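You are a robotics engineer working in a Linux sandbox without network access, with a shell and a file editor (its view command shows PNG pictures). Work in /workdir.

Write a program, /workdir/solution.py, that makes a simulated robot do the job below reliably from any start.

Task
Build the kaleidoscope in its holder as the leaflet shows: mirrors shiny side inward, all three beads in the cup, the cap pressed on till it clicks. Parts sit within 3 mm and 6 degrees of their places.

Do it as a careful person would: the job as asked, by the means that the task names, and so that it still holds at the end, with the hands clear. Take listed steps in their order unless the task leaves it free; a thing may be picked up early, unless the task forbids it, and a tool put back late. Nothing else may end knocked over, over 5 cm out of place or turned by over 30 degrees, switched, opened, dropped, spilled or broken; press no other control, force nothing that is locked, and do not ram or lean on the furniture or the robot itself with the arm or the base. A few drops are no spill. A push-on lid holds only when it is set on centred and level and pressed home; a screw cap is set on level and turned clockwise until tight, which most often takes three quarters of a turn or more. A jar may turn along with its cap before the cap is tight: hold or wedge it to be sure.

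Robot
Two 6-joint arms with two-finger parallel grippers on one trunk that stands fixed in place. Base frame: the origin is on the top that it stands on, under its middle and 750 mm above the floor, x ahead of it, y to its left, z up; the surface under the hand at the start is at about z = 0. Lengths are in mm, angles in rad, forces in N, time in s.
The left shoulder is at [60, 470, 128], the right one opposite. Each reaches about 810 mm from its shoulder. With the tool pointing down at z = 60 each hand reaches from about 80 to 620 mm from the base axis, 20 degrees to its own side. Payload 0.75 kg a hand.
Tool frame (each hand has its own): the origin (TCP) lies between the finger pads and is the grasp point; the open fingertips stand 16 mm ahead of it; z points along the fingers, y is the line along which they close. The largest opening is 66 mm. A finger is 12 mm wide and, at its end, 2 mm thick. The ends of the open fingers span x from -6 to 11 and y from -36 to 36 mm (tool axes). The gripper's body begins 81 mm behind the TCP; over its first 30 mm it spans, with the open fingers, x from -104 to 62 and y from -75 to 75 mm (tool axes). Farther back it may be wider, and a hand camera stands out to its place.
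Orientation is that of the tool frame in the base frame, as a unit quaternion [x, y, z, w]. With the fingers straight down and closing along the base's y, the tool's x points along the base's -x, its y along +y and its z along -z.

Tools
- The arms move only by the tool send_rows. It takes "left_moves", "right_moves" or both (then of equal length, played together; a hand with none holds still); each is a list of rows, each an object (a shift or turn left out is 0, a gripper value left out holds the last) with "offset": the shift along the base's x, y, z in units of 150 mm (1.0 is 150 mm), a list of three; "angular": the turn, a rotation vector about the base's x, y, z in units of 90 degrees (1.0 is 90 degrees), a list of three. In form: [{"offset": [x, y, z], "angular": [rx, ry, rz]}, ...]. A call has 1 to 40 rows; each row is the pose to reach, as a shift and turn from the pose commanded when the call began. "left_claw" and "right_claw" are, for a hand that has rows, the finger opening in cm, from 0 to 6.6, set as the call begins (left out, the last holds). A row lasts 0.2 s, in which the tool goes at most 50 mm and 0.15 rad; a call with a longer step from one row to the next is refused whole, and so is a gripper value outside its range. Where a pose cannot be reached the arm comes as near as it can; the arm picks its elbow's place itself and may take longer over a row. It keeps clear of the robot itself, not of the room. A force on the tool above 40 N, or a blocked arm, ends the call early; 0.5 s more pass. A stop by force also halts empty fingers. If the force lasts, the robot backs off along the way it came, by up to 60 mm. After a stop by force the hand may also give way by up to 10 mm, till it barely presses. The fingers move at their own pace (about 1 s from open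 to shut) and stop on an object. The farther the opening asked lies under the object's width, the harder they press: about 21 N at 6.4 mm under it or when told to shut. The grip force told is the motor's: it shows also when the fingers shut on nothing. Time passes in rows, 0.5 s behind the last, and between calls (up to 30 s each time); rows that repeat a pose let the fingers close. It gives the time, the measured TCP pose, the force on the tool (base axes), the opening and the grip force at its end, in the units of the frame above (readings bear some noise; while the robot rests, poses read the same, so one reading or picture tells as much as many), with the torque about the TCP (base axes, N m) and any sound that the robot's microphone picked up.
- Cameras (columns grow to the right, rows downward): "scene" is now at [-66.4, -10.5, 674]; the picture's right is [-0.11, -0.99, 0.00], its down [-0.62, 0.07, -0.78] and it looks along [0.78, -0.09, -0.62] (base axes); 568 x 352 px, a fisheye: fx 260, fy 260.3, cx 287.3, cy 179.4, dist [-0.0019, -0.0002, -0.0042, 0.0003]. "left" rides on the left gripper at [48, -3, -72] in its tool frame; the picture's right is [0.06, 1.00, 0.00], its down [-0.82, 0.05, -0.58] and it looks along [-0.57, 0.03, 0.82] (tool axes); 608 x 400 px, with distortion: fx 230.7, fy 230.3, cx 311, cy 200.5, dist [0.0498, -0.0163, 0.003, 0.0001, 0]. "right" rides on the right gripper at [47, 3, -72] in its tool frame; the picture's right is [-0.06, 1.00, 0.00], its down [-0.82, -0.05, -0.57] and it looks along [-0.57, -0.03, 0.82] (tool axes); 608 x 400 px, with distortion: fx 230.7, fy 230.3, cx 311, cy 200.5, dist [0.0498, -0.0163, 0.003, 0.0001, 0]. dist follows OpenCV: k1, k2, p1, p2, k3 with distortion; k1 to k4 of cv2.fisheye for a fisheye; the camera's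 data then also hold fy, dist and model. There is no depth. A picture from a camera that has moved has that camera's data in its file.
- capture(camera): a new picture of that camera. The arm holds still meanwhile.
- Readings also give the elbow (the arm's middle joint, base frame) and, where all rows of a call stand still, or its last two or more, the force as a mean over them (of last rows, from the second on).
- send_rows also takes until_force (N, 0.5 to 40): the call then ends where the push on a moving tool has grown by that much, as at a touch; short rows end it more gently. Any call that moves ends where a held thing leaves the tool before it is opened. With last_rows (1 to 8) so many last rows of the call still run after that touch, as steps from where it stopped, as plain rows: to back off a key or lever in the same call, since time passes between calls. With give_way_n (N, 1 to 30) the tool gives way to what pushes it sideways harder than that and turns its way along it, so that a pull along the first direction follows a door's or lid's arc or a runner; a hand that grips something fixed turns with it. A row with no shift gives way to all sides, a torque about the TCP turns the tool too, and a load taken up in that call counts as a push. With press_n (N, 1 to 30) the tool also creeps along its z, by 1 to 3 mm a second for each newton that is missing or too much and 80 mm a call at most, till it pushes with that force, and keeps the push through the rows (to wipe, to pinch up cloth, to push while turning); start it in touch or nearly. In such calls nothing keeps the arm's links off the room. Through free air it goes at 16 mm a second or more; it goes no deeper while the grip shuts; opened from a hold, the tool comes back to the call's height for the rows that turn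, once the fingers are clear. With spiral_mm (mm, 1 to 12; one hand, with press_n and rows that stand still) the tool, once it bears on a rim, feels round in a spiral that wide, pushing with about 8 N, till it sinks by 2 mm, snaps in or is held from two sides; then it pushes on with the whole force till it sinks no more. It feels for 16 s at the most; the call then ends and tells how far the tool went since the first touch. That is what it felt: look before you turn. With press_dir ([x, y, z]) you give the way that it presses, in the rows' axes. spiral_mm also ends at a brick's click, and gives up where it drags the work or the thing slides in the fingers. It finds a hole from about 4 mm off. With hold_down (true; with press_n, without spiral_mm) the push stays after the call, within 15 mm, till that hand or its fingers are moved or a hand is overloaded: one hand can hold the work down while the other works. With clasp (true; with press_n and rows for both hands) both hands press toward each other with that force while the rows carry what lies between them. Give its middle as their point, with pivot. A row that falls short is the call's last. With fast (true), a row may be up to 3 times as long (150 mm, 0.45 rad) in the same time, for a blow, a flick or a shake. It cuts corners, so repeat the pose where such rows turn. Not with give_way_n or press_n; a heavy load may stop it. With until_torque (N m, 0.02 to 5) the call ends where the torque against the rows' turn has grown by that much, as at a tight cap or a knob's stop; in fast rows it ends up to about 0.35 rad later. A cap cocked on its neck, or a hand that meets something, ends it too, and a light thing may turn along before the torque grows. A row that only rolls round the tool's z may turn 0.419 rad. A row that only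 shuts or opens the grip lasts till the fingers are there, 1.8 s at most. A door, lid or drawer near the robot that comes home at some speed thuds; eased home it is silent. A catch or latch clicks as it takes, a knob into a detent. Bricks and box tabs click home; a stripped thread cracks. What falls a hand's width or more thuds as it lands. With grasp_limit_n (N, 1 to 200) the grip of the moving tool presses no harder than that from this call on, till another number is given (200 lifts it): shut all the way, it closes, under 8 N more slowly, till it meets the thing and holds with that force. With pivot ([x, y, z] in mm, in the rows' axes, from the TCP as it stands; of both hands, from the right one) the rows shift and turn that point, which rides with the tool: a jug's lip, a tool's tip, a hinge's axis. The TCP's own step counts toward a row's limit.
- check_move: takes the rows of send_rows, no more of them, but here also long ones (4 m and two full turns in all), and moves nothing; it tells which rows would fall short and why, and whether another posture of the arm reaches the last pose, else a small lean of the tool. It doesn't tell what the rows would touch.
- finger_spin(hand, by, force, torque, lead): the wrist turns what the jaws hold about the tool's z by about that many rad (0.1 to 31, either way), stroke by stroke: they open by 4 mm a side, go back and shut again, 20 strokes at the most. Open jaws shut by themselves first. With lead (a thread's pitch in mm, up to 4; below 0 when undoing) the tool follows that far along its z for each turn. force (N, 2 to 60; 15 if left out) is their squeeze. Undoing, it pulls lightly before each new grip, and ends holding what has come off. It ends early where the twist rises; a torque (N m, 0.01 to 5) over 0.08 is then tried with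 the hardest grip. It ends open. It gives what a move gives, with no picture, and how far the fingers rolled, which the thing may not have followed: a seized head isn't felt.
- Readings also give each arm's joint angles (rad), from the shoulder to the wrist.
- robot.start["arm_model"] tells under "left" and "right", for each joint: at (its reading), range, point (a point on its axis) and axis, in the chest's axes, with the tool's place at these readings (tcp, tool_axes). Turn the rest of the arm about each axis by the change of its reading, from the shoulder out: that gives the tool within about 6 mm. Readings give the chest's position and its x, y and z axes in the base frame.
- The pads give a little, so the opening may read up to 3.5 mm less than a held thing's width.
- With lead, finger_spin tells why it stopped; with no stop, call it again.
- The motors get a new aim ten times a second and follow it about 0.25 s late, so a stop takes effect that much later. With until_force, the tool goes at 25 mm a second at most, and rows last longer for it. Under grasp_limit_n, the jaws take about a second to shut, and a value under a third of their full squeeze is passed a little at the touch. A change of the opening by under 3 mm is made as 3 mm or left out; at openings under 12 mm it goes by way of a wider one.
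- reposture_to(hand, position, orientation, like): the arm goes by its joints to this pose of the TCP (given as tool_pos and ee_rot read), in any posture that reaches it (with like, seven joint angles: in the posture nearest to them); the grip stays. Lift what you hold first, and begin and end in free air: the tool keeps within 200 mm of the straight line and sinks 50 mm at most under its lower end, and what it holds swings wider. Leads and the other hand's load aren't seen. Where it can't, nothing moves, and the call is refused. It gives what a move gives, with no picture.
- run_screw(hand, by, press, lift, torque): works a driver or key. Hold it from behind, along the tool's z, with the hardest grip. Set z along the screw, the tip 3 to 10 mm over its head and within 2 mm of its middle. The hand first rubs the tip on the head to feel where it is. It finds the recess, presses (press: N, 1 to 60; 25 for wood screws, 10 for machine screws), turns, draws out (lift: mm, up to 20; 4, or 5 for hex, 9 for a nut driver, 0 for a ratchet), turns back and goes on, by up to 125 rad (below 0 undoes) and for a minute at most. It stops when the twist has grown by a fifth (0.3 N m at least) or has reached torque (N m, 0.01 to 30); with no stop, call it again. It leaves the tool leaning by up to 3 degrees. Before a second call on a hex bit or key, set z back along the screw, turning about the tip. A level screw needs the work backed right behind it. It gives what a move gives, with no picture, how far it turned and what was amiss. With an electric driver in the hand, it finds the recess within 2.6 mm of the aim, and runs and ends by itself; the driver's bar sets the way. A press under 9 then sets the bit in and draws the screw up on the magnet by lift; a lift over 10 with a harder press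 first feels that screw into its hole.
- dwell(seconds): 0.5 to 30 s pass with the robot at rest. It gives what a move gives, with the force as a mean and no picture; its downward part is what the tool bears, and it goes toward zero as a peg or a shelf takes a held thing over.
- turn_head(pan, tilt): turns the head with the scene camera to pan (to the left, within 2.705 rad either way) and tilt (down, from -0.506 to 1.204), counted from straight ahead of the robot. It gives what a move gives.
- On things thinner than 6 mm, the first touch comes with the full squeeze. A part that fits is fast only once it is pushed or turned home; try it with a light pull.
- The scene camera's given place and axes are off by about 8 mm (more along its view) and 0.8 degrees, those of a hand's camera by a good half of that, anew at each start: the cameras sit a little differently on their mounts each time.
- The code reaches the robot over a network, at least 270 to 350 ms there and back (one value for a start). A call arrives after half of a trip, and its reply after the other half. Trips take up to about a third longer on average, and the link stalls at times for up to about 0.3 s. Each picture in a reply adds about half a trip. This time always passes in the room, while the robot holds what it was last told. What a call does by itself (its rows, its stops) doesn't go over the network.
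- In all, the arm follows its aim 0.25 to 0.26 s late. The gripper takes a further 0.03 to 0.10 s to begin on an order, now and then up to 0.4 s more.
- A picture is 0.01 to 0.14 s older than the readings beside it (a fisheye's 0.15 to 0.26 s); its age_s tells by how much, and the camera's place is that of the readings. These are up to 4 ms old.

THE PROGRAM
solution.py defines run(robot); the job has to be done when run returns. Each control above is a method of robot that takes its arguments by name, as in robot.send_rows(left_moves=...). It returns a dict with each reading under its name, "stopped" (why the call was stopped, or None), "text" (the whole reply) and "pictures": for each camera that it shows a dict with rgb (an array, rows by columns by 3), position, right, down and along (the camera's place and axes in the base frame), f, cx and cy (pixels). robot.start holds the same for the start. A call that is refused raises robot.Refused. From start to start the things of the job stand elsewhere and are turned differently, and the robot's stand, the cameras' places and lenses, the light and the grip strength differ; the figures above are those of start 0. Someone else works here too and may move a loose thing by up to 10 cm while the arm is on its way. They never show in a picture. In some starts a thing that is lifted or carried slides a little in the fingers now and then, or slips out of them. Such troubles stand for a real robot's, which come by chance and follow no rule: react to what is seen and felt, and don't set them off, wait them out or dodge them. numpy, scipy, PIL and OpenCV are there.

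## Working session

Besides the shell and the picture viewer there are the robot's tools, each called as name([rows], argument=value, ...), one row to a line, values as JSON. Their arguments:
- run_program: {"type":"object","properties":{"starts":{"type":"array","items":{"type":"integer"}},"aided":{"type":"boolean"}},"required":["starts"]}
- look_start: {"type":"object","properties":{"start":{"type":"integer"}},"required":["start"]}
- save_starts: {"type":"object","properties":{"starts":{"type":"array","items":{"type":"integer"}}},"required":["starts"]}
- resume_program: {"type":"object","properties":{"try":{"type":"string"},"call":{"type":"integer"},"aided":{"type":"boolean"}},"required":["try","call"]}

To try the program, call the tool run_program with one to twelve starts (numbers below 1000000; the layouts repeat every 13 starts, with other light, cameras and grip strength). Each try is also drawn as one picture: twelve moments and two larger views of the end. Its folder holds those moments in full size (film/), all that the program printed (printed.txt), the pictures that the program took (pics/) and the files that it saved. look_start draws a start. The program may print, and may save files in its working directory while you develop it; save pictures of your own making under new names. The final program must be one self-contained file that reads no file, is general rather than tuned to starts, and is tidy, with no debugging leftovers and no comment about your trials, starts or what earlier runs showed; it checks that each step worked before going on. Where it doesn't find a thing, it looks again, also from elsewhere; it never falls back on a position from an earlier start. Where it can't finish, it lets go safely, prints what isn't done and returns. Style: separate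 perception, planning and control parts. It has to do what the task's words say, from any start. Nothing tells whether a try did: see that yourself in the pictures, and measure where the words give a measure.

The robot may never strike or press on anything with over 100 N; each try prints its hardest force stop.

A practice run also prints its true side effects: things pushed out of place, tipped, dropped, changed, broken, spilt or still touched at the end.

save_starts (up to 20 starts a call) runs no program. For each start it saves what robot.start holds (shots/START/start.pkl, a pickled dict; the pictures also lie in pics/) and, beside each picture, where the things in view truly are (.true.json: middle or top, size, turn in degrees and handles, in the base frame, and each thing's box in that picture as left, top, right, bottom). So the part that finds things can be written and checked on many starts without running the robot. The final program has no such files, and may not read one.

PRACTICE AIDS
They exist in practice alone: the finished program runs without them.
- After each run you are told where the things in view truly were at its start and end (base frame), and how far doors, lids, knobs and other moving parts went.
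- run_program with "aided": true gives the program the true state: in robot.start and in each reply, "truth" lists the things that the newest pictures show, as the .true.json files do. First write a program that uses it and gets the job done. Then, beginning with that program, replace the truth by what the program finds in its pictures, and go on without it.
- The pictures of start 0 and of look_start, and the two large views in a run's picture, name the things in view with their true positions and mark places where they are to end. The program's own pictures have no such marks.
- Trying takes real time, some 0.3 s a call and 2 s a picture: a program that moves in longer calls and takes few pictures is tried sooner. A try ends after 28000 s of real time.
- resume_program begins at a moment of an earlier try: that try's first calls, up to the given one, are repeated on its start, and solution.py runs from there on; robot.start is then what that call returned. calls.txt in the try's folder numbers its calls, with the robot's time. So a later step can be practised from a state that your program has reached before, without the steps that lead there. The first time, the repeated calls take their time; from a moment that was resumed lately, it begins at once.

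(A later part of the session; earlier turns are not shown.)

```bash
cd /workdir && cat src/c_views.py src/d_calibration.py
```

```text
# ======================================================================================
# Perception: pictures and edges
# ======================================================================================
# Colours are logarithms of red, green and blue relative to the grey board. An edge test
# rates, from 0 to 1, the pair of colours found inside and outside of a model's edge.

Shot = namedtuple('Shot', 'picture opening')
Edge = namedtuple('Edge', 'points tangents outward test thin', defaults=[False])
Match = namedtuple('Match', 'points pixels normals misses expected')


def warmth(colour):
    return colour[..., 0] - colour[..., 2]


def redness(colour):
    return colour[..., 0] - colour[..., 1]


def greenness(colour):
    return colour[..., 1] - np.maximum(colour[..., 0], (colour[..., 0] + colour[..., 2]) / 2)


def yellowness(colour):
    return np.minimum(colour[..., 0], colour[..., 1]) - colour[..., 2]


def blueness(colour):
    return colour[..., 2] - (colour[..., 0] + colour[..., 1]) / 2


def lightness(colour):
    return colour.max(-1)


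def lit(colour):
    return ramp(lightness(colour), -1.1, -0.75)


def greyish(colour):
    return lit(colour) * ramp(np.ptp(colour, axis=-1), 0.42, 0.27)


def warm_on_board(inner, outer):
    return ramp(warmth(inner) - warmth(outer), 0.03, 0.13) * greyish(outer) * lit(inner)


def board_on_table(inner, outer):
    brighter = ramp(outer[..., 0] - inner[..., 0], -0.25, -0.05)
    return warm_on_board(outer, inner) * ramp(redness(outer), 0.6, 0.4) * brighter


def wood_on_board(inner, outer):
    return warm_on_board(inner, outer) * ramp(redness(inner), 0.7, 0.5)


def tube_edge(inner, outer):
    return ramp(blueness(inner), 0.2, 0.4) * ramp(blueness(outer), 0.25, 0.15) * lit(outer)


def finger_edge(inner, outer):
    return ramp(lightness(outer) - lightness(inner), 0.4, 0.7) * ramp(lightness(inner), -0.5, -0.8)


def straight_edge(start, end, outward, test, step):
    start, end = np.asarray(start, float), np.asarray(end, float)
    count = max(2, int(np.linalg.norm(end - start) / step))
    points = start + (np.arange(count)[:, None] + 0.5) / count * (end - start)
    return Edge(points, np.tile(unit(end - start), (count, 1)), np.tile(outward, (count, 1)), test)


def rectangle_edges(xs, ys, z, test, step):
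    sides = [straight_edge([x, ys[0], z], [x, ys[1], z], way * X, test, step)
             for x, way in zip(xs, (-1, 1))]
    return sides + [straight_edge([xs[0], y, z], [xs[1], y, z], way * Y, test, step)
                    for y, way in zip(ys, (-1, 1))]


def circle_edge(radius, z, test, count=48, inward=False):
    angles = np.arange(count) * 2 * np.pi / count
    radial = np.column_stack([np.cos(angles), np.sin(angles), 0 * angles])
    return Edge(radius * radial + z * Z, np.cross(Z, radial), -radial if inward else radial, test)


def part_of(edge, keep):
    return Edge(edge.points[keep], edge.tangents[keep], edge.outward[keep], *edge[3:])


def carried(pose, edge):
    turn = pose[:3, :3].T
    return Edge(place(pose, edge.points), edge.tangents @ turn, edge.outward @ turn, *edge[3:])


def facing(edge, eye):
    return ((eye - edge.points) * edge.outward).sum(1) > 0


def rim_outline(eye, radius, z, way, test, count=48):
    """The part of a cylinder's top (way 1) or bottom (way -1) rim that bounds its image."""
    rim = circle_edge(radius, z, test, count)
    keep = facing(rim, eye) != (way * (eye[2] - z) > 0)
    return part_of(rim._replace(outward=rim.outward + way * Z), keep)


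def side_outlines(eye, radius, low, high, test, step=4.0):
    """The two straight lines that bound a cylinder's image."""
    distance = np.hypot(eye[0], eye[1])
    if distance < 1.2 * radius:
        return []
    angles = np.arctan2(eye[1], eye[0]) + np.array([1, -1]) * np.arccos(radius / distance)
    ways = np.column_stack([np.cos(angles), np.sin(angles), 0 * angles])
    return [straight_edge(radius * way + low * Z, radius * way + high * Z, way, test, step)
            for way in ways]


def cylinder_outline(eye, radius, low, high, test, count=48):
    return [rim_outline(eye, radius, high, 1, test, count),
            rim_outline(eye, radius, low, -1, test, count),
            *side_outlines(eye, radius, low, high, test)]


class View:
    """A picture together with the pose and the lens of its camera."""

    def __init__(self, picture, pose, lens=(0.0, 0.0, 0.0)):
        self.rgb = picture['rgb'].astype(np.float32)
        self.fisheye = picture['model'] == 'fisheye'
        self.distortion = np.array(picture['dist'], float)
        self.focal = np.array([picture['f'], picture['fy']])
        self.centre = np.array([picture['cx'], picture['cy']])
        self.pose, self.lens = pose, np.array(lens, float)
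        self.grey = np.median(self.rgb[::4, ::4].reshape(-1, 3), 0) + 1
        self.hidden = np.zeros(self.rgb.shape[:2], np.uint8)

    def eye(self, frame=None):
        """Where the camera is, seen from a frame."""
        return origin(self.pose if frame is None else inverse(frame) @ self.pose)

    def project(self, points):
        local = (points - origin(self.pose)) @ self.pose[:3, :3]
        flat = local[..., :2] / np.maximum(local[..., 2:], 1e-3)
        square = (flat ** 2).sum(-1, keepdims=True) + 1e-12
        if self.fisheye:
            angle = np.arctan(np.sqrt(square))
            stretch = np.polyval([*self.distortion[::-1], 1], angle ** 2)
            bent = flat * angle * stretch / np.sqrt(square)
        else:
            k1, k2, p1, p2 = self.distortion[:4]
            square = np.minimum(square, 3)
            bent = (flat * (1 + k1 * square + k2 * square ** 2 + 2 * (flat @ [[p2], [p1]]))
                    + square * [p2, p1])
        return bent * self.focal * (1 + self.lens[0]) + self.centre + self.lens[1:]

    def sees(self, points, border=4):
        local = unit((points - origin(self.pose)) @ self.pose[:3, :3])
        pixels = self.project(points)
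        size = np.array(self.rgb.shape[1::-1])
        within = ((pixels > border) & (pixels < size - 1 - border)).all(-1)
        within &= local[..., 2] > (0.3 if self.fisheye else 0.51)
        return within & (self.sample(pixels, self.hidden) == 0)

    def hide(self, pixels):
        cv2.fillPoly(self.hidden, [np.clip(pixels, -9999, 9999).astype(np.int32)], 255)

    def sample(self, pixels, image=None):
        """Values of the picture, or of an image of its size, at pixels of any shape."""
        image = self.rgb if image is None else image
        flat = np.clip(pixels.reshape(-1, 2), -9, 9999).astype(np.float32)
        padded = np.pad(flat, ((0, -len(flat) % 512 + 512), (0, 0))).reshape(-1, 512, 2)
        values = cv2.remap(image, padded, None, cv2.INTER_LINEAR, borderMode=cv2.BORDER_REPLICATE)
        values = values.reshape(-1, *image.shape[2:])[:len(flat)]
        return values.reshape(pixels.shape[:-1] + image.shape[2:])

    def colour(self, rgb):
        """Relative colours, with the tint restored that the camera washes out of highlights."""
        colour = np.log(rgb / self.grey + 0.03)
        washed = 1.5 * ramp(rgb.max(-1, keepdims=True), 210, 250)
        return colour + washed * (colour - colour.max(-1, keepdims=True))

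    def colour_at(self, points):
        return self.colour(self.sample(self.project(points)))

    def balance(self):
        """Takes the board, where it is not in the sun, for grey; says whether any of it shows."""
        x, y = grid(np.linspace(BOARD_X[0] + 10, BOARD_X[1] - 10, 40),
                    np.linspace(BOARD_Y[0] + 10, BOARD_Y[1] - 10, 90))
        points = np.column_stack([x, y, np.full(len(x), BOARD_TOP)])
        rgb = self.sample(self.project(points[self.sees(points)])) + 1
        colour = np.log(rgb)
        bright = lightness(colour) > np.percentile(np.log(self.rgb.max(2) + 1), 90) - 1.1
        plain = bright & (np.ptp(colour, axis=1) < 0.5) & (greenness(colour) < 0.15)
        if plain.sum() < 15:
            return False
        plain &= np.abs(warmth(colour) - np.percentile(warmth(colour[plain]), 25)) < 0.08
        if plain.any():
            self.grey = np.median(rgb[plain], 0)
        return bool(plain.any())

    def trace(self, edge, reach):
        """Looks for a model's edge up to reach pixels to either side of where it should be."""
        edge = part_of(edge, self.sees(edge.points))
        pixels = self.project(edge.points)
        along = unit(self.project(edge.points + 0.1 * edge.tangents) - pixels)
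        normals = along[:, ::-1] * [1, -1]
        outward = self.project(edge.points + 0.1 * edge.outward) - pixels
        normals *= np.sign((outward * normals).sum(1, keepdims=True))
        steps = np.arange(-reach - 3, reach + 3.01, 0.5)
        across = pixels[:, None] + steps[:, None] * normals[:, None]
        rgb = np.mean([self.sample(across + side * along[:, None]) for side in (-1, 0, 1)], 0)
        colour = self.colour(rgb)
        slope = np.linalg.norm((rgb[:, 4:] - rgb[:, :-4]) / self.grey, axis=2)[:, 2:-2]
        before, here, after = slope[:, :-2], slope[:, 1:-1], slope[:, 2:]
        rating = edge.test(colour[:, :-10], colour[:, 10:])
        if edge.thin:
            rating = np.maximum(rating, edge.test(colour[:, 3:-7], colour[:, 10:]))
        offsets = steps[5:-5]
        score = ((here >= before) & (here > after)) * np.minimum(here, 0.3) * rating
        score *= np.exp(-0.5 * (offsets / (reach + 1)) ** 2)
        best = np.arange(len(pixels)), score.argmax(1)
        curve = np.minimum(before[best] - 2 * here[best] + after[best], -1e-6)
        misses = offsets[best[1]] + 0.25 * (before[best] - after[best]) / curve
        found = (score[best] > 0.025) & (rating[best] > 0.25)
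        return Match(edge.points[found], pixels[found], normals[found], misses[found], len(pixels))

    def match(self, edges, reach):
        matches = [self.trace(edge, reach) for edge in edges]
        columns = list(zip(*matches))
        return Match(*map(np.concatenate, columns[:4]), sum(columns[4]))

    def share(self, edges):
        """The share of a model's edges that shows where it should."""
        match = self.match(edges, 2)
        return (np.abs(match.misses) < 1).sum() / (match.expected + 1)

    def sensitivity(self, match, frame):
        """How far matched points move across their edges as a frame carries them (n x 6)."""
        moved = self.project(match.points[:, None] + 0.01 * frame[:3, :3].T) - match.pixels[:, None]
        slopes = (moved * match.normals[:, None]).sum(2) / 0.01
        return np.hstack([slopes, np.cross(place(inverse(frame), match.points), slopes)])


def robust_step(slopes, misses, prior, current, noise):
    """The change of the unknowns that explains most misses, and what the misses tell of them."""
    step = np.zeros(len(current))
    for scale in noise * np.array([3, 2, 1, 1]):
        weights = 1 / (scale ** 2 + (misses - slopes @ step) ** 2)
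        information = slopes.T @ (slopes * weights[:, None])
        step = np.linalg.solve(information + prior, slopes.T @ (weights * misses) - prior @ current)
    return step, information


def narrowing(reach):
    """Search ranges in pixels for the rounds of a fit."""
    reaches = [2, 2]
    while reaches[0] < reach:
        reaches.insert(0, int(np.ceil(reaches[0] * 1.6)))
    return reaches
# ======================================================================================
# Perception: where the cameras and the arms truly are
# ======================================================================================

FINGER_LINES = (([8.82, 2.14, 16], [16.16, 17.83, -20], [1, 0.5, 0]),
                ([-1.57, -0.03, 16], [-14.48, 3.59, -20], [-1, -1, 0]))


def board_edges(eye):
    """Edges of everything that is fixed on the board."""
    edges = rectangle_edges(BOARD_X, BOARD_Y, BOARD_TOP, board_on_table, 10)
    edges += rectangle_edges(LABEL_X, LABEL_Y, BOARD_TOP, warm_on_board, 8)
    for x, y in RINGS:
        ring = cylinder_outline(eye - [x, y, 0], RING_RADIUS, BOARD_TOP, RING_TOP, wood_on_board, 10)
        edges += [carried(shift([x, y, 0]), edge) for edge in ring[:2]]
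    return edges + cylinder_outline(eye, HOLDER_RADIUS, BOARD_TOP, HOLDER_TOP, wood_on_board, 36)


def tube_edges(eye):
    rim = rim_outline(eye, TUBE_RADIUS, TUBE_TOP, 1, tube_edge)
    return [rim, *side_outlines(eye, TUBE_RADIUS, HOLDER_TOP + 5, TUBE_TOP, tube_edge, 5)]


def untouched_board_edges(eye):
    return board_edges(eye) + tube_edges(eye)


def finger_edges(opening):
    edges = []
    for (tip, root, outward), way in itertools.product(FINGER_LINES, (1, -1)):
        ends = (np.array([tip, root]) + opening / 2 * Y) * [1, way, 1]
        edge = straight_edge(*ends, np.multiply(outward, [1, way, 1]), finger_edge, 2.5)
        edges.append(part_of(edge, slice(1, None)))
    return edges


def hide_fingers(view, mount, opening):
    """Marks what the hand's own fingers cover."""
    tool = view.pose @ inverse(mount)
    for way in (1, -1):
        corners = (np.array([line[:2] for line in FINGER_LINES]) + opening / 2 * Y) * [1, way, 1]
        (outer_tip, outer_root), (inner_tip, inner_root) = view.project(place(tool, corners))
        view.hide(np.array([outer_root + [way * 900, 0], outer_root, outer_tip, inner_tip,
                            inner_tip + 9 * (inner_root - inner_tip), [way * 999, 999]]))


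def locate_camera(view, model, covariance, reach):
    """Moves a view's pose and lens until the model's edges fit, from several starts if in doubt.

    Returns what the edges alone say, as an information matrix and the offset from the
    fitted pose and lens that they would favour, and how many of them fit.
    """
    pose, lens, prior = view.pose, view.lens, np.linalg.inv(covariance)

    def descend(change):
        for pixels in narrowing(min(reach, 16)):
            view.pose, view.lens = pose @ from_twist(change[:6]), lens + change[6:]
            match = view.match(model(view.eye()), pixels)
            spread = ((match.pixels - view.centre) * match.normals).sum(1)
            slopes = np.column_stack([-view.sensitivity(match, view.pose), spread, match.normals])
            step, information = robust_step(slopes, match.misses, prior, change, max(0.5, pixels / 7))
            change = change + step
        return int((np.abs(match.misses - slopes @ step) < 0.8).sum()), change, information

    others = 0 if reach < 12 else int(min(reach / 4, 7))
    starts = np.random.default_rng(0).multivariate_normal(np.zeros(9), covariance, others)
    count, change, information = max(map(descend, [np.zeros(9), *starts, *-starts]),
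                                     key=lambda fit: fit[0] - fit[1] @ prior @ fit[1] / 2)
    view.pose, view.lens = pose @ from_twist(change[:6]), lens + change[6:]
    information = information / 2 + 1e-3 * prior
    return information, np.linalg.solve(information, prior @ change / 2), count


class Calibration:
    """Fits one arm's errors to all that its camera has seen of the board and of its fingers."""

    Sighting = namedtuple('Sighting', 'joints pose lens favoured information')
    UNMODELLED = np.diag(np.array([0.3, 0.3, 0.3, 0.001, 0.001, 0.001, 1e-5, 1e-3, 1e-3]) ** 2)

    def __init__(self, model):
        self.model = model
        self.forget()

    def forget(self):
        self.sightings, self.covariance = [], np.diag(self.model.SPREAD ** 2)
        self.model.errors = np.zeros(len(self.covariance))

    def linearised(self, joints, pose, lens):
        """Offset of the modelled camera from a pose and lens, and its slope over the errors.

        Without joints the pose is that of the camera on the tool.
        """
        model, steps = self.model, 1e-3 * self.model.SPREAD
        errors = model.errors + np.vstack([0 * steps, np.diag(steps)])
        cameras = model.mount(errors) if joints is None else model.camera(joints, errors)
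        offsets = np.hstack([to_twist(inverse(pose) @ cameras), errors[:, model.LENS] - lens])
        return offsets[0], (offsets[1:] - offsets[0]).T / steps

    def sight(self, view, joints, model):
        """Fits a view to a model's edges and learns from it; returns how many of them fit."""
        pose, lens = view.pose, view.lens
        slopes = self.linearised(joints, pose, lens)[1]
        covariance = slopes @ self.covariance @ slopes.T + 2 * self.UNMODELLED
        doubt = np.sqrt(np.diag(covariance))
        reach = 2.5 * view.focal[0] * (doubt[:2].max() / (90 if joints is None else 300)
                                       + doubt[3:5].max())
        information, favoured, count = locate_camera(view, model, covariance, reach)
        if joints is not None and DEBUG > 1: print('  sight', self.model.side, 'reach %.1f' % reach, count, to_twist(inverse(pose) @ view.pose) * [1, 1, 1, 57, 57, 57])  #D
        if count < 20:
            view.pose, view.lens = pose, lens
            return count
        information = np.linalg.inv(np.linalg.inv(information) + self.UNMODELLED)
        self.sightings.append(self.Sighting(joints, view.pose, view.lens, favoured, information))
        self.refit()
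        return count

    def view_of(self, shot):
        """A picture as a view from where its camera is believed to have been."""
        model = self.model
        joints = model.read_picture(shot.picture)
        view = View(shot.picture, model.camera(joints), model.errors[model.LENS])
        hide_fingers(view, model.mount(), shot.opening)
        view.balance()
        return view

    def look(self, shot, landmarks=board_edges):
        """Learns from a picture and returns it as a view."""
        self.sight(self.view_of(shot), self.model.read_picture(shot.picture), landmarks)
        return self.view_of(shot)

    def look_at_fingers(self, shot):
        view = View(shot.picture, self.model.mount(), self.model.errors[self.model.LENS])
        view.grey = self.view_of(shot).grey
        self.sight(view, None, lambda eye: finger_edges(shot.opening))

    def survey(self, shots):
        """Calibrates afresh from pictures taken with empty fingers; returns them as views."""
        results = []
        for first in range(len(shots)):
            self.forget()
            for shot in shots[first:] + shots[:first] + shots[first:first + 1]:
                self.look_at_fingers(shot)
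                self.look(shot, untouched_board_edges)
            views = [self.view_of(shot) for shot in shots]
            share = np.mean([view.share(untouched_board_edges(view.eye())) for view in views])
            if DEBUG: print('  survey', self.model.side, first, 'share %.2f' % share, 'errors %.1f' % np.abs(self.model.errors / self.model.SPREAD).max())  #D
            results.append((share, views, self.sightings, self.covariance, self.model.errors))
            if share > 0.7:
                break
        share, views, self.sightings, self.covariance, self.model.errors = max(
            results, key=lambda result: result[0])
        if share < 0.5:
            raise Trouble(f'the {self.model.side} camera does not make out the board')
        return views

    def refit(self):
        """One robust Gauss-Newton step over all sightings."""
        model = self.model
        prior = np.diag(model.SPREAD ** -2.0)
        curvature, gradient = prior.copy(), prior @ model.errors
        for seen in self.sightings:
            offset, slopes = self.linearised(seen.joints, seen.pose, seen.lens)
            cost = offset @ seen.information @ offset
            weight = 1.0 if seen is self.sightings[-1] else 1 / (1 + cost / 25)
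            pull = weight * slopes.T @ seen.information
            curvature += pull @ slopes
            gradient += pull @ (offset - seen.favoured)
        self.covariance = np.linalg.inv(curvature)
        model.errors = model.errors - self.covariance @ gradient
```

```bash
cd /workdir && cat src/e_things.py
```

```text
# ======================================================================================
# Perception: the board, the leaflet and the parts
# ======================================================================================


def sweep(view, edges, poses, gap):
    """Rates many poses of a model by the colours at a gap to either side of its edges."""
    ratings = []
    for edge in edges:
        inner, outer = (view.colour_at(place(poses, edge.points + way * gap * edge.outward))
                        for way in (-1, 1))
        ratings.append(edge.test(inner, outer))
    return np.hstack(ratings).mean(1)


def cooler_inside(inner, outer):
    return ramp(warmth(outer) - warmth(inner), 0.02, 0.25)


def find_board(picture):
    """The board's pose in the robot's frame and the scene picture as a view in the board's."""
    view = View(picture, camera_pose(picture))
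    outline = rectangle_edges(BOARD_X, BOARD_Y, BOARD_TOP, cooler_inside, 70)
    axis = straight_edge(60 * Z, 130 * Z, X, lambda inner, _: ramp(blueness(inner), 0.3, 0.6), 20)
    board = shift([450, 0, 0])
    for span, step, yaws in ((240, 10, range(-12, 13, 4)), (12, 2, (-4, 0, 4))):
        x, y, yaw = grid(*[np.arange(-span, span + 1, step)] * 2, yaws)
        poses = board @ shift(np.column_stack([x, y, 0 * x])) @ yawed(yaw)
        ratings = sweep(view, outline, poses, step + 3) + sweep(view, [axis], poses, 0) / 2
        board = poses[(ratings - 1.5 * np.abs(poses[:, 0, 1])).argmax()]
    if DEBUG > 1: print('board', ratings.max())  #D
    if ratings.max() < 0.7:
        raise Trouble('the board is not in sight')
    view.pose = inverse(board) @ view.pose
    view.balance()
    doubt = np.array([8, 8, 10, 0.015, 0.015, 0.015, 0.003, 0.5, 0.5])
    locate_camera(view, untouched_board_edges, np.diag(doubt ** 2), 8)
    return board, view


def find_leaflet(view):
    """The middle of the leaflet's lower edge, from the white plate on which it stands."""
    plate = rectangle_edges((-LEAFLET_DEPTH, 0), (-LEAFLET_WIDTH / 2, LEAFLET_WIDTH / 2), 1, cooler_inside, 25)
    outline = [plate[0], *(part_of(edge, edge.points[:, 0] < -25) for edge in plate[2:])]
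    leaflet = shift([BOARD_X[0] - 70, 0, 0])
    for spans, step in (((80, 260, 12), 8), ((10, 10, 3), 2)):
        x, y, yaw = grid(*[np.arange(-span, span + 0.1, stride)
                           for span, stride in zip(spans, (step, step, step / 4))])
        poses = leaflet @ shift(np.column_stack([x, y, 0 * x])) @ yawed(yaw)
        ratings = sweep(view, outline, poses, step + 3)
        leaflet = poses[ratings.argmax()]
    if DEBUG > 1: print('leaflet', ratings.max())  #D
    if ratings.max() < 0.25:
        raise Trouble('the leaflet is not in sight')
    return leaflet


def paleness(colour):
    return colour[..., 2] - 0.5 * np.maximum(blueness(colour), 0)


# What sets a part off from its surroundings: a colour feature, its least value and its step.
TINTS = {'collar': (redness, 0.6, 0.4), 'cap': (yellowness, 0.4, 0.3), 'cup': (paleness, -0.5, 0.09),
         'red bead': (redness, 0.5, 0.35), 'yellow bead': (yellowness, 0.35, 0.25),
         'green bead': (greenness, 0.25, 0.2), 'mirror': (greenness, 0.1, 0.18)}
# The share of a part's outline that must fit for it to count as found.
SURE = {'collar': 0.5, 'cap': 0.5, 'cup': 0.62, **dict.fromkeys(BEADS, 0.75), **dict.fromkeys(MIRRORS, 0.45)}
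Fit = namedtuple('Fit', 'pose share')


def tint_test(name):
    feature, least, step = TINTS[kind_of(name)]
    return lambda inner, outer: (ramp(feature(inner) - feature(outer), step / 4, step)
                                 * ramp(feature(inner), least - step / 2, least + step / 2))


def bead_outline(eye, test):
    way, distance = unit(eye), max(np.linalg.norm(eye), 2 * BEAD_RADIUS)
    frame = np.eye(4)
    frame[:3, :3] = Rotation.align_vectors(way, Z)[0].as_matrix()
    near = BEAD_RADIUS ** 2 / distance
    return [carried(frame, circle_edge(np.sqrt(BEAD_RADIUS ** 2 - near ** 2), near, test, 24))]


def any_contrast(inner, outer):
    return ramp(np.abs(inner - outer).max(-1), 0.08, 0.25) * 0.6


def mirror_outline(eye, test):
    """The borders of the faces in sight. The one toward x is shiny, the others are green."""
    half, axes = MIRROR_SIZE / 2, np.eye(3)

    def shows(axis, way):
        return way * eye[axis] > half[axis]

    edges = []
    for (face, beside), way, side in itertools.product(itertools.permutations(range(3), 2),
                                                       (1, -1), (1, -1)):
        middle = (way * axes[face] + side * axes[beside]) * half
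        along = axes[3 - face - beside] * half
        if not shows(face, way) or along[0]:
            continue
        edge = straight_edge(middle - along, middle + along, side * axes[beside], test, 3)
        if (face, way) == (0, 1):
            if not shows(beside, side) or unit(eye)[0] > 0.85:
                edges.append(edge._replace(test=any_contrast))
        elif not shows(beside, side) or (beside, side) == (0, 1):
            if unit(eye)[0] <= 0.85:
                edges.append(edge._replace(thin=True))
    return edges


def green_in_the_dark(inner, outer):
    return ramp(inner[..., 1] - outer[..., 1], 0.1, 0.4) * ramp(greenness(inner), 0.03, 0.15)


def seated_mirror_outline(eye):
    """All that shows of a mirror inside the tube: its top."""
    half = MIRROR_SIZE / 2
    sides = rectangle_edges(half[0] * np.array([-1, 1]), (2 - half[1], half[1] - 2), half[2],
                            green_in_the_dark, 2)
    return [edge._replace(thin=True) for edge in sides[:2]]


def outline_of(name):
    """A function from the eye's place, in a part's frame, to the part's edges."""
    test, half = tint_test(name), height_of(name) / 2

    def outline(eye):
        if name in BEADS:
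            return bead_outline(eye, test)
        if kind_of(name) == 'mirror':
            return mirror_outline(eye, test)
        if name == 'cup':
            rims = [circle_edge(RADIUS[name], half, test), circle_edge(CUP_BORE, half, test, inward=True)]
            return [*(rim._replace(thin=True) for rim in rims),
                    *side_outlines(eye, RADIUS[name], CUP_FOOT - half, half, test, 2),
                    rim_outline(eye, FOOT_RADIUS[name], -half, -1, test)]
        edges = cylinder_outline(eye, RADIUS[name], -half, half, test)
        if name == 'cap' and eye[2] > half:
            edges[0] = edges[0]._replace(thin=True)
            edges.append(circle_edge(CAP_WINDOW, half, test, inward=True)._replace(thin=True))
        return edges

    return outline


def tube_and_cup_edges(eye):
    """The sides of the tube, and the cup that stands on it without its foot."""
    seat = shift(SEAT['cup'] * Z)
    cup = outline_of('cup')(eye - origin(seat))[:-1]
    return [*tube_edges(eye)[1:], *(carried(seat, edge) for edge in cup)]


def doubt(sideways, upward, tilt, turn=0.0):
    """Spread of a pose, from millimetres and degrees."""
    return np.array([sideways, sideways, upward, *np.radians([tilt, tilt, turn])]) + 1e-4


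def fit_pose(views, outline, pose, spread, reach=6):
    """Moves a model until its outline fits the views, and tells which share of it does.

    A seventh unknown is the number of pixels by which blur has swollen the outline.
    """
    prior, change = np.diag(np.append(spread, 0.4) ** -2.0), np.zeros(7)
    for pixels in narrowing(reach):
        moved = pose @ from_twist(change[:6])
        matches = [view.match([carried(moved, edge) for edge in outline(view.eye(moved))], pixels)
                   for view in views]
        slopes = np.vstack([view.sensitivity(match, moved) for view, match in zip(views, matches)])
        slopes = np.column_stack([slopes, np.ones(len(slopes))])
        misses = np.concatenate([match.misses for match in matches]) - change[6]
        redundancy = max(1, len(misses) / 20 / len(views))
        step = robust_step(slopes, misses, redundancy * prior, change, max(0.5, pixels / 7))[0]
        change = change + step
    fitting = np.split(np.abs(misses - slopes @ step) < 1, np.cumsum([len(match.misses) for match in matches]))
    shares = sorted(fits.sum() / max(match.expected, 20) for fits, match in zip(fitting, matches))
    if DEBUG > 2: print('   swell %.2f' % change[6], np.round(shares, 2))  #D
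    return Fit(pose @ from_twist(change[:6]), np.mean(shares[len(shares) // 3:]))


def track(views, outline, pose, spread, enough=0.65):
    """Fits a model from its believed pose and, if that will not do, from poses around it."""
    best = fit_pose(views, outline, pose, spread, 8)
    for offset in np.random.default_rng(0).normal(0, 2.5 * spread, (12, 6)):
        if best.share >= enough:
            break
        fit = fit_pose(views, outline, pose @ from_twist(offset), 2 * spread, 12)
        if fit.share > best.share + 0.12:
            best = fit_pose(views, outline, fit.pose, spread, 3)
    return best


def hide_part(view, name, pose):
    """Marks what a part covers, so that it is not taken for what lies behind it."""
    points = np.vstack([edge.points + 2 * edge.outward for edge in outline_of(name)(view.eye(pose))])
    view.hide(cv2.convexHull(view.project(place(pose, points)).astype(np.float32))[:, 0])


def resting_poses(name, spot):
    """How a round part may stand near a spot: on the board, across its edge or beside it."""
    limits = np.array([BOARD_X, BOARD_Y])
    beyond = np.abs(spot - limits.mean(1)) - np.ptp(limits, axis=1) / 2
    axis, foot, half = beyond.argmax(), FOOT_RADIUS[name], HEIGHT[name] / 2
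    poses = []
    if beyond[axis] < 5:
        poses.append(shift([*spot, BOARD_TOP + half]))
    if beyond[axis] > foot - 5:
        poses.append(shift([*spot, half]))
    if 0 < beyond[axis] < foot + 10 and foot:
        tilt = np.arctan(BOARD_TOP / (foot + max(beyond[axis] - half / 3, 0)))
        outward = np.eye(3)[axis] * np.sign(spot[axis])
        poses.append(from_twist([*spot, foot * np.sin(tilt) + half * np.cos(tilt), *np.cross(Z, outward) * tilt]))
    return poses


def likely_spots(views, name, count=8):
    """Places where the top of a round part seems to show in the views, best first."""
    cell, (feature, least, step) = 2.0, TINTS[name]
    x, y = np.meshgrid(np.arange(BOARD_X[0] - 130, BOARD_X[1] + 40, cell),
                       np.arange(BOARD_Y[0] - 80, BOARD_Y[1] + 80, cell))
    beyond = np.max([BOARD_X[0] - x, x - BOARD_X[1], np.abs(y) - BOARD_Y[1]], 0)
    top = BEAD_RADIUS if name in BEADS else HEIGHT[name]
    points = np.stack([x, y, top + BOARD_TOP * ramp(beyond, FOOT_RADIUS[name] + 1, 0)], -1)
    radii = np.hypot(*np.mgrid[-20:21, -20:21]) * cell - RADIUS[name]
    on, off = (radii < -0.5) & (radii > (-9 if name in BEADS else -3.5)), np.abs(radii - 6) < 3
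    kernel = on / on.sum() - 0.6 * off / off.sum()
    votes, voters = np.zeros(x.shape), np.ones(x.shape)
    for view in views:
        values, seen = feature(view.colour_at(points)), view.sees(points)
        contrast = ramp(values - cv2.GaussianBlur(values, None, 8 / cell), 0, 0.7 * step)
        evidence = contrast * (values > least - step / 2) * seen
        votes += np.maximum(cv2.filter2D(evidence, -1, kernel), 0) ** 2
        voters += seen
    votes = votes / voters * (np.hypot(x, y) > HOLDER_RADIUS + RADIUS[name] - 4)
    for stand in STANDS:
        votes[(np.abs(x - stand[0]) < 12) & (np.abs(y - stand[1]) < 23)] = 0
    peaks = np.flatnonzero((votes == cv2.dilate(votes, np.ones((9, 9)))) & (votes > 0.005))
    return points.reshape(-1, 3)[peaks[np.argsort(-votes.flat[peaks])[:count]], :2]


def near(centre, reach, shunned=()):
    """A test for spots that lie within reach of a centre, but not at one of the shunned places."""
    return lambda spot: (np.hypot(*(spot - centre[:2])) < reach
                         and all(np.hypot(*(spot - other[:2])) > 8 for other in shunned))


def find_round_part(views, name, plausible=lambda spot: True):
    """The best fit of a round part that stands at a plausible spot in the views."""
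    fits = [Fit(None, 0.0)]
    for spot in filter(plausible, likely_spots(views, name)):
        for pose in resting_poses(name, spot):
            seeing = [view for view in views if view.sees(origin(pose)[None], 10)[0]]
            if seeing:
                fits.append(fit_pose(seeing, outline_of(name), pose, doubt(5, 1, 0.5 + tilt_of(pose) / 5), 4))
                if DEBUG > 1: print('    ', name, origin(fits[-1].pose), len(seeing), '%.2f' % fits[-1].share)  #D
    return max(fits, key=lambda fit: fit.share)


def find_standing_mirror(views, stand):
    """The best fit of a mirror in a stand, whichever way it faces."""
    upright = shift([*stand, BOARD_TOP + MIRROR_SIZE[2] / 2])
    seeing = [view for view in views if view.sees(origin(upright)[None])[0]] or views
    return max((fit_pose(seeing, outline_of('mirror'), upright @ yawed(yaw), doubt(1, 0.3, 0.7, 1), 4)
                for yaw in (0, 180)), key=lambda fit: fit.share)


def find_bead_in_cup(view, name, cup):
    x, y = grid(*[np.arange(-16, 17, 2.0)] * 2)
    poses = cup @ shift(np.column_stack([x, y, 0 * x]))
    ratings = sweep(view, outline_of(name)(view.eye(cup)), poses, 2.5)
    fit = fit_pose([view], outline_of(name), poses[ratings.argmax()], doubt(2, 2, 0), 4)
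    HOOK.check('seat', name, fit)  #D
    return fit
```

```bash
cd /workdir && cat src/f_space.py src/g_plans.py
```

```text
# ======================================================================================
# Planning: free space and routes
# ======================================================================================
# An arm is a set of balls, each with the gap that it needs. A clearance is the smallest
# ratio of true gap to needed gap: 1 is comfortable, 0 is a touch.

Obstacle = namedtuple('Obstacle', 'pose half round')
Load = namedtuple('Load', 'name pose')

# x, y (outward from the pad), z, radius, needed gap
FINGER_BALLS = np.array([[3.4 + x, y, z, radius, need]
                         for spread, y, z, radius, need in ((4, 1, 15, 1.3, 3), (5, 2.2, 10, 2.4, 3),
                                                            (6, 4, 3, 4, 4), (7.5, 6, -7, 6.5, 4),
                                                            (9.5, 9, -20, 9.5, 5), (16, 11, -38, 13, 6),
                                                            (16, 12, -58, 15, 8))
                         for x in (-spread, 0, spread)])
BODY_BALLS = np.array([[x, y, -88, 18, 12] for x in (-15, 20) for y in range(-60, 61, 24)]
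                      + [[49, y, -77, 20, 9] for y in (-12, 12)]
                      + [[x, 0, -104, 30, 12] for x in (-80, -45)]
                      + [[0, 0, z, 38, 12] for z in (-125, -160, -200)], float)
UPPER_ARM_BALLS = np.array([[0, 0, z, 30, 15] for z in range(90, 301, 35)], float)
FOREARM_BALLS = np.array([[x, 0, 0, 34, 15] for x in range(0, 281, 40)], float)
FINGERTIPS = 18
TRAVEL_GAP = 18.0
JOINT_LEVERS = np.array([600.0, 600.0, 450.0, 200.0, 230.0, 110.0])


def hand_balls(opening):
    fingers = (FINGER_BALLS + [0, opening / 2, 0, 0, 0])[:, None] * [[1] * 5, [1, -1, 1, 1, 1]]
    return np.vstack([fingers.reshape(-1, 5), BODY_BALLS])


def part_shape(name, pose):
    if name in MIRRORS:
        return Obstacle(pose, MIRROR_SIZE / 2, False)
    return Obstacle(pose, np.array([RADIUS[name], RADIUS[name], HEIGHT[name] / 2]), True)


def load_balls(load):
    half = part_shape(*load).half
    radius = np.clip(half.min(), 6, 11)
    axes = [np.linspace(-inner, inner, int(2 * inner / radius / 1.5) + 2)
            for inner in np.maximum(half - radius, 0)]
    points = np.unique(np.column_stack(grid(*axes)), axis=0)
    return np.column_stack([place(load.pose, points), np.tile([radius, 3], (len(points), 1))])


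def upright_cylinder(x, y, radius, top):
    return Obstacle(shift([x, y, top / 2]), np.array([radius, radius, top / 2]), True)


def gaps(points, obstacle):
    """Signed distances from points to an obstacle."""
    local = np.abs((points - origin(obstacle.pose)) @ obstacle.pose[:3, :3])
    if obstacle.round:
        local = np.stack([np.hypot(local[..., 0], local[..., 1]), local[..., 2]], -1)
    beyond = local - (obstacle.half[1:] if obstacle.round else obstacle.half)
    return np.linalg.norm(np.maximum(beyond, 0), axis=-1) + np.minimum(beyond.max(-1), 0)


def arm_balls(model, joints, opening, load=None):
    """Centres (... x n x 3), radii and needed gaps of an arm's balls."""
    frames = model.frames(joints)
    hand = hand_balls(opening) if load is None else np.vstack([hand_balls(opening), load_balls(load)])
    groups = ((6, hand), (2, FOREARM_BALLS), (1, UPPER_ARM_BALLS))
    centres = [place(frames[..., link, :, :], balls[:, :3]) for link, balls in groups]
    sizes = np.vstack([balls[:, 3:] for _, balls in groups])
    return np.concatenate(centres, -2), sizes[:, 0], sizes[:, 1]


class Space:
    """Where one arm may be, with a given opening and load, among obstacles and the other arm."""

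    ARM_TO_ARM = 30.0

    def __init__(self, model, obstacles, opening, load=None, other_arm=None):
        self.model, self.obstacles, self.opening, self.load = model, obstacles, opening, load
        self.other_arm = other_arm

    def clearance(self, joints, least_need=0.0):
        """Clearances of postures (n x 6).

        With a least need the arm is on the move: it keeps above any loose part, wherever that
        may have been put. Otherwise its fingertips may touch the board.
        """
        valid = ~np.isnan(joints).any(-1)
        result = np.full(valid.shape, -np.inf)
        if not valid.any():
            return result
        centres, radii, needs = arm_balls(self.model, joints[valid], self.opening, self.load)
        nearest = centres[..., 2] - BOARD_TOP
        if least_need:
            nearest -= max(HEIGHT.values()) - 8
        else:
            nearest[:, :FINGERTIPS] = np.inf
        for obstacle in self.obstacles:
            nearest = np.minimum(nearest, gaps(centres, obstacle))
        result[valid] = ((nearest - radii) / np.maximum(needs, least_need)).min(1)
        if self.other_arm is not None:
            theirs, their_radii, _ = self.other_arm
            apart = (cdist(centres.reshape(-1, 3), theirs) - their_radii).min(1)
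            apart = (apart.reshape(len(centres), -1) - radii).min(1)
            result[valid] = np.minimum(result[valid], apart / self.ARM_TO_ARM)
        return result

    def route(self, start, goal):
        """Corners of the shortest free path found between two postures, or None."""
        nodes = np.vstack([start, goal, self.detours(start, goal)])
        ends = self.clearance(nodes[:2], TRAVEL_GAP)
        lengths = np.linalg.norm((nodes[:, None] - nodes) * JOINT_LEVERS, axis=2)
        vias = range(2, len(nodes))
        paths = [(0, 1), *((0, i, 1) for i in vias),
                 *((0, i, j, 1) for i, j in itertools.permutations(vias, 2))]
        paths.sort(key=lambda path: lengths[path[:-1], path[1:]].sum() + 40 * len(path))
        known = {}

        def free(i, j):
            if (i, j) not in known:
                known[i, j] = self.passable(nodes[i], nodes[j], nodes[:2], ends)
            return known[i, j]

        for path in paths:
            legs = list(zip(path, path[1:]))
            if free(*legs[0]) and free(*legs[-1]) and all(free(*leg) for leg in legs):
                return nodes[list(path)]
            if len(known) > 600:
                break
        return None

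    def passable(self, first, last, ends, end_clearances):
        """Whether a leg is clear; near the path's ends it need only be as clear as they are."""
        count = int(np.linalg.norm((last - first) * JOINT_LEVERS) / 12) + 3
        joints = np.linspace(first, last, count)
        away = np.linalg.norm((joints[:, None] - ends) * JOINT_LEVERS, axis=2)
        wanted = np.minimum(1, (end_clearances - 0.15 + away / 250).min(1))
        if self.load is not None and self.load.name not in BEADS:
            tilts = tilt_of(self.model.tool(np.vstack([ends, joints])) @ self.load.pose)
            if tilts[2:].max() > tilts[:2].max() + 25:
                return False
        return bool((self.clearance(joints, TRAVEL_GAP) >= wanted).all())

    def detours(self, start, goal):
        """Clear postures above, behind and between two postures."""
        tools = self.model.tool(np.array([start, goal]))
        poses = []
        for tool in tools:
            homeward = unit((origin(self.model.base) - origin(tool)) * [1, 1, 0])
            poses += [shift(up * Z + back * homeward) @ tool
                      for up in (0, 30, 70, 130, 200) for back in (0, 50, 120) if up or back]
        random = np.random.default_rng(0)
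        headings = np.degrees(np.arctan2(tools[:, 1, 2], tools[:, 0, 2]))
        leans = 180 - tilt_of(tools)
        for _ in range(120):
            share = random.uniform()
            spot = share * origin(tools[0]) + (1 - share) * origin(tools[1]) + random.normal(0, 70, 3)
            spot[2] = random.uniform(180, 400)
            heading = np.dot([share, 1 - share], headings) + random.normal(0, 15)
            poses.append(shift(spot) @ pointing(heading, np.dot([share, 1 - share], leans)))
        joints = self.model.solve(np.array(poses))
        return joints[self.clearance(joints, TRAVEL_GAP) > 1][:70]
# ======================================================================================
# Planning: grasps, placements and viewpoints
# ======================================================================================

Pick = namedtuple('Pick', 'score side tool opening')

FINGER_CORNER = np.array([8.4, 0.0, 16.0])
PAD = np.array([3.4, 0.0, 9.0])
APPROACH, LIFT, HOVER_GAP = 75.0, 40.0, 14.0
# Where the fingers' lowest corner takes a part: so far past its axis and above its underside.
GRIP = {'collar': (3.0, 5.0), 'cup': (3.0, 15.0), 'cap': (4.5, 19.0), 'mirror': (4.0, 101.0),
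        **dict.fromkeys(BEADS, (0.5, 1.8))}
# Height of a part's middle where the hand lets it go.
RELEASE = {'collar': 87.0, 'cup': 152.0, 'cap': 153.5, **dict.fromkeys(BEADS, 172.0)}


def seat_of(name, facing=None):
    """A part's place on the tube; a mirror's shiny side looks toward a heading."""
    if kind_of(name) == 'mirror':
        return yawed(facing) @ shift([-SLOT_APOTHEM, 0, SEATED_TOP - MIRROR_SIZE[2] / 2])
    return shift(SEAT.get(name, SEAT['cup']) * Z)


def grips(opening, name):
    """Whether shut fingers are as far apart as this part would hold them."""
    widths = MIRROR_SIZE[:2] if name in MIRRORS else [2 * RADIUS[name]]
    return any(max(width - 5, 0.5) < opening < width + 1.5 for width in widths)


def foot_of(load):
    """The middle of a held part's underside, in the tool's frame."""
    return place(load.pose, -height_of(load.name) / 2 * Z[None])[0]


def raised(pose, height):
    return shift(height * Z) @ pose


def backed_off(tool, distance):
    return tool @ shift(-distance * Z)


class Scene:
    """Where things are believed to be: loose parts on the board, built ones on the tube."""

    def __init__(self):
        self.parts, self.built, self.leaflet, self.tube = {}, {}, None, np.eye(4)

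    def top(self):
        """Height of what has been built so far."""
        tops = [pose[2, 3] + HEIGHT[name] / 2 for name, pose in self.built.items() if name in SEAT]
        return max([TUBE_TOP, *tops])

    def obstacles(self, without=(), tube=True):
        things = [upright_cylinder(0, 0, HOLDER_RADIUS, HOLDER_TOP)]
        if tube:
            things.append(upright_cylinder(0, 0, TUBE_RADIUS, TUBE_TOP)._replace(
                pose=self.tube @ shift(TUBE_TOP / 2 * Z)))
            things += [part_shape(name, self.tube @ pose) for name, pose in self.built.items()
                       if name in SEAT and name not in without]
        things += [upright_cylinder(x, y, RING_RADIUS, RING_TOP) for x, y in RINGS]
        things += [Obstacle(shift([x, y, 15]), np.array([10.0, 21.0, 8.0]), False) for x, y in STANDS]
        things += [part_shape(name, pose) for name, pose in self.parts.items() if name not in without]
        if self.leaflet is not None:
            slope = self.leaflet @ about(1, -np.radians(LEAFLET_LEAN))
            length = LEAFLET_HEIGHT / np.cos(np.radians(LEAFLET_LEAN))
            things.append(Obstacle(slope @ shift([-4, 0, length / 2]),
                                   np.array([8, LEAFLET_WIDTH / 2 + 4, length / 2]), False))
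            things.append(Obstacle(self.leaflet @ shift([-135, 0, 80]), np.array([60, 155, 80]), False))
        return things


def rate(space, *tool_sets):
    """Scores for candidates, each of which has to take all its poses; -inf if one is not free."""
    postures = [space.model.solve(tools) for tools in tool_sets]
    reached = ~np.isnan(np.sum(postures, (0, 2)))
    postures = [np.where(reached[:, None], joints, np.nan) for joints in postures]
    clearance = np.min([space.clearance(joints) for joints in postures], 0)
    room = np.nan_to_num(np.min([space.model.room(joints) for joints in postures], 0))
    score = 1.5 * np.minimum(clearance, 1) + 0.3 * np.minimum(clearance, 2.5) + 4 * np.minimum(room, 0.28)
    return np.where(clearance > 0.15, score, -np.inf)


def grip_poses(name, headings, leans):
    """Tool poses in a part's frame for taking it from these sides."""
    past, above = GRIP[kind_of(name)]
    corner = yawed(headings) @ shift([past, 0, above - height_of(name) / 2])
    return corner @ pointing(0, leans) @ shift(-FINGER_CORNER)


def ways_in(scene, name, facing=None):
    """Candidate ways for a part onto the tube, as its poses above, halfway and on its seat.

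    A round part may come with any turn. A mirror may start tipped in its own plane, about its
    lower end, which shortens the reach. Each way comes with a cost.
    """
    half = height_of(name) / 2
    if facing is None:
        spot = 8 * yawed(120 * BEADS.index(name))[:2, 0] if name in BEADS else (0.0, 0.0)
        seats = shift([*spot, RELEASE[name]]) @ yawed(np.arange(-180, 180, 5))
        rise = max(scene.top() + HOVER_GAP + half - RELEASE[name], HOVER_GAP)
        return np.array([raised(seats, rise), raised(seats, rise / 2), seats]), 0.0
    tips = np.array([0, 2, -2, 4, -4, 6, -6, 9, -9])
    seats = np.tile(seat_of(name, facing), (len(tips), 1, 1))
    rise = TUBE_TOP + HOVER_GAP + 2 * half - SEATED_TOP
    above = raised(seats, rise) @ shift(-half * Z) @ about(0, np.radians(tips)) @ shift(half * Z)
    return np.array([above, raised(seats, rise - 60), seats]), np.abs(tips) / 12


def tools_for(name, poses, held):
    """Tool poses that bring a held part to poses; a mirror only as deep as the fingers can go."""
    tools = poses @ inverse(held)
    if kind_of(name) == 'mirror':
        corner = place(tools, FINGER_CORNER[None])[..., 0, 2]
        tools = shift(np.multiply.outer(np.maximum(TUBE_TOP + 4.5 - corner, 0), Z)) @ tools
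    return tools


def plan_placement(model, scene, name, held, facing=None):
    """Score and poses, in the tube's frame, of the best way in for a part that is held thus."""
    ways, costs = ways_in(scene, name, facing)
    width = 2 * RADIUS[name] if facing is None else 30.0
    space = Space(model, scene.obstacles(tube=False), min(width + 10, FULL_OPENING))
    scores = rate(space, *tools_for(name, scene.tube @ ways, held)) - costs
    return scores.max(), ways[:, scores.argmax()]


def sidestep(blocks):
    """A small shift, larger and in a new direction for each time that a part's way was blocked."""
    return shift(min(0.6 * blocks, 1.8) * yawed(137 * blocks)[:3, 0])


def ready_pose(name, tool, share=1.0):
    """Where the hand waits before it takes a part, or a share of the way back there."""
    if kind_of(name) == 'mirror':
        return raised(tool, share * LIFT)
    return backed_off(tool, share * APPROACH)


def lift_for(scene, name, pose):
    """How far a part has to be lifted to come free."""
    if np.hypot(*origin(pose)[:2]) > TUBE_RADIUS:
        return LIFT
    return scene.top() + HOVER_GAP + height_of(name) / 2 - pose[2, 3]


def rate_picks(model, scene, name, tools, opening, without):
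    space = Space(model, scene.obstacles(without), opening)
    return rate(space, tools, ready_pose(name, tools, 0.5), ready_pose(name, tools), raised(tools, LIFT))


def best_of(picks, deed):
    best = max(picks, key=lambda pick: pick.score)
    if best.score == -np.inf:
        raise Trouble(f'there is no free way to {deed}')
    return best


def plan_round_pick(models, scene, name, shunned=()):
    """The best way to take a round part such that the same hand can also put it on."""
    steps = np.arange(20, 53, 4)
    headings, leans = grid(np.arange(-176, 181, 8), steps)
    tools = scene.parts[name] @ grip_poses(name, headings, leans)
    opening = 36.0 if name in BEADS else FULL_OPENING
    picks = []
    for model in models:
        placing = [plan_placement(model, scene, name, inverse(grip))[0]
                   for grip in grip_poses(name, 0 * steps, steps)]
        scores = rate_picks(model, scene, name, tools, opening, [name])
        scores += np.tile(placing, len(tools) // len(steps))
        radial = unit((origin(scene.parts[name]) - origin(model.base))[:2])
        off_radial = np.degrees(np.arccos(np.clip(unit(tools[:, :2, 2]) @ radial, -1, 1)))
        scores -= np.abs(leans - 30) / 40 + off_radial / 150
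        for earlier in shunned:
            scores -= 0.5 * (earlier.side == model.side) * (tools[:, :3, 2] @ earlier.tool[:3, 2] > 0.99)
        picks.append(Pick(scores.max(), model.side, tools[scores.argmax()], opening))
    return best_of(picks, f'take the {name}')


def plan_mirror_pick(models, scene, name, facing, gone=(), placings=None):
    """The best way to take a mirror, by its faces or its edges, for one slot."""
    leans = np.arange(20, 63, 2.5)
    picks, placings = [], {} if placings is None else placings
    for model, heading in itertools.product(models, (0, 90, 180, -90)):
        grips = grip_poses(name, np.full(len(leans), heading), leans)
        by_faces = heading % 180 != 0
        tools, opening = scene.parts[name] @ grips, 30.0 if by_faces else 48.0
        scores = rate_picks(model, scene, name, tools, opening, [name, *gone])
        for i in np.flatnonzero(scores > -np.inf):
            key = model.side, heading, i, facing
            if key not in placings:
                placings[key] = plan_placement(model, scene, name, inverse(grips[i]), facing)[0]
            scores[i] += placings[key]
        scores += 0.3 * by_faces - np.abs(leans - 35) / 80
        picks.append(Pick(scores.max(), model.side, tools[scores.argmax()], opening))
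    return max(picks, key=lambda pick: pick.score)


def plan_mirrors(models, scene, names, facings):
    """Which mirror to take next, and for which slot, so that the others can follow."""
    picks, placings = {}, {}

    def score(*step):
        if step not in picks:
            picks[step] = plan_mirror_pick(models, scene, *step, placings)
        return max(picks[step].score, -20)

    def worth(sequence):
        scores = [score(name, facing, frozenset(earlier for earlier, _ in sequence[:i]))
                  for i, (name, facing) in enumerate(sequence)]
        return sum(scores) + min(scores) + 1e-3 * scores[0]

    sequences = [list(zip(order, slots)) for order in itertools.permutations(names)
                 for slots in itertools.permutations(facings)]
    if DEBUG > 1: print(max(sequences, key=worth))  #D
    return max(sequences, key=worth)[0]


def plan_view(space, target, distances, liking, rolls=(0, 45, -45, 90, -90, 135, -135, 165, -165)):
    """The posture that best shows a target to a hand's camera, above the gap between the fingers.

    liking rates the directions (n x 3) from the camera to the target.
    """
    headings, leans, rolls, distances = grid(np.arange(-150, 151, 12), np.arange(0, 81, 10),
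                                             rolls, distances)
    turns, mount = pointing(headings, leans, rolls), space.model.mount()
    ways = (turns @ mount)[:, :3, :3] @ unit(np.array([0, -0.25, 1]))
    tools = shift(target - distances[:, None] * ways - turns[:, :3, :3] @ origin(mount)) @ turns
    joints = space.model.solve(tools)
    scores = liking(ways) - np.abs(rolls) / 900 - (distances - distances.min()) / 400
    scores = np.where(np.isnan(joints).any(1), -np.inf, scores)
    scores += 2 * np.minimum(np.nan_to_num(space.model.room(joints)), 0.15)
    for batch in np.array_split(np.argsort(-scores), len(scores) // 60):
        free = batch[space.clearance(joints[batch], TRAVEL_GAP) > 1.3]
        if len(free):
            return joints[free[0]]
    raise Trouble(f'the {space.model.side} camera cannot get a view of a place')


def toward(heading, dip):
    """A liking for views toward a heading and so many degrees below the level."""
    way = pointing(heading, 90 - dip)[:3, 2]
    return lambda ways: -2 * np.arccos(np.clip(ways @ way, -1, 1))


def onto_face(facing):
    """A liking for views square onto a mirror, better from its green side than from its shiny one."""
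    normal = yawed(facing)[:3, 0]
    return lambda ways: (1.5 * np.minimum(np.abs(ways @ normal), 0.8) + 0.4 * (ways @ normal > 0.35)
                         - 2 * np.abs(ways[:, 2] + 0.45))


def at_dip(dip):
    """A liking for views from any side, so many degrees below the level."""
    return lambda ways: -3 * np.abs(np.arcsin(ways[:, 2]) + np.radians(dip))


def plan_press(models, scene, top):
    """Side and pose for shut fingers whose corner rests on a point over the tube."""
    headings, leans = grid(np.arange(-120, 121, 4), np.arange(0, 50, 2))
    tools = shift(top) @ pointing(headings, leans) @ shift(-FINGER_CORNER)
    picks = []
    for model in models:
        space = Space(model, scene.obstacles(tube=False), 0.0)
        scores = rate(space, raised(tools, 25), tools, raised(tools, -10)) - leans / 40
        picks.append(Pick(scores.max(), model.side, tools[scores.argmax()], 0.0))
    return best_of(picks, 'press on the tube')
```

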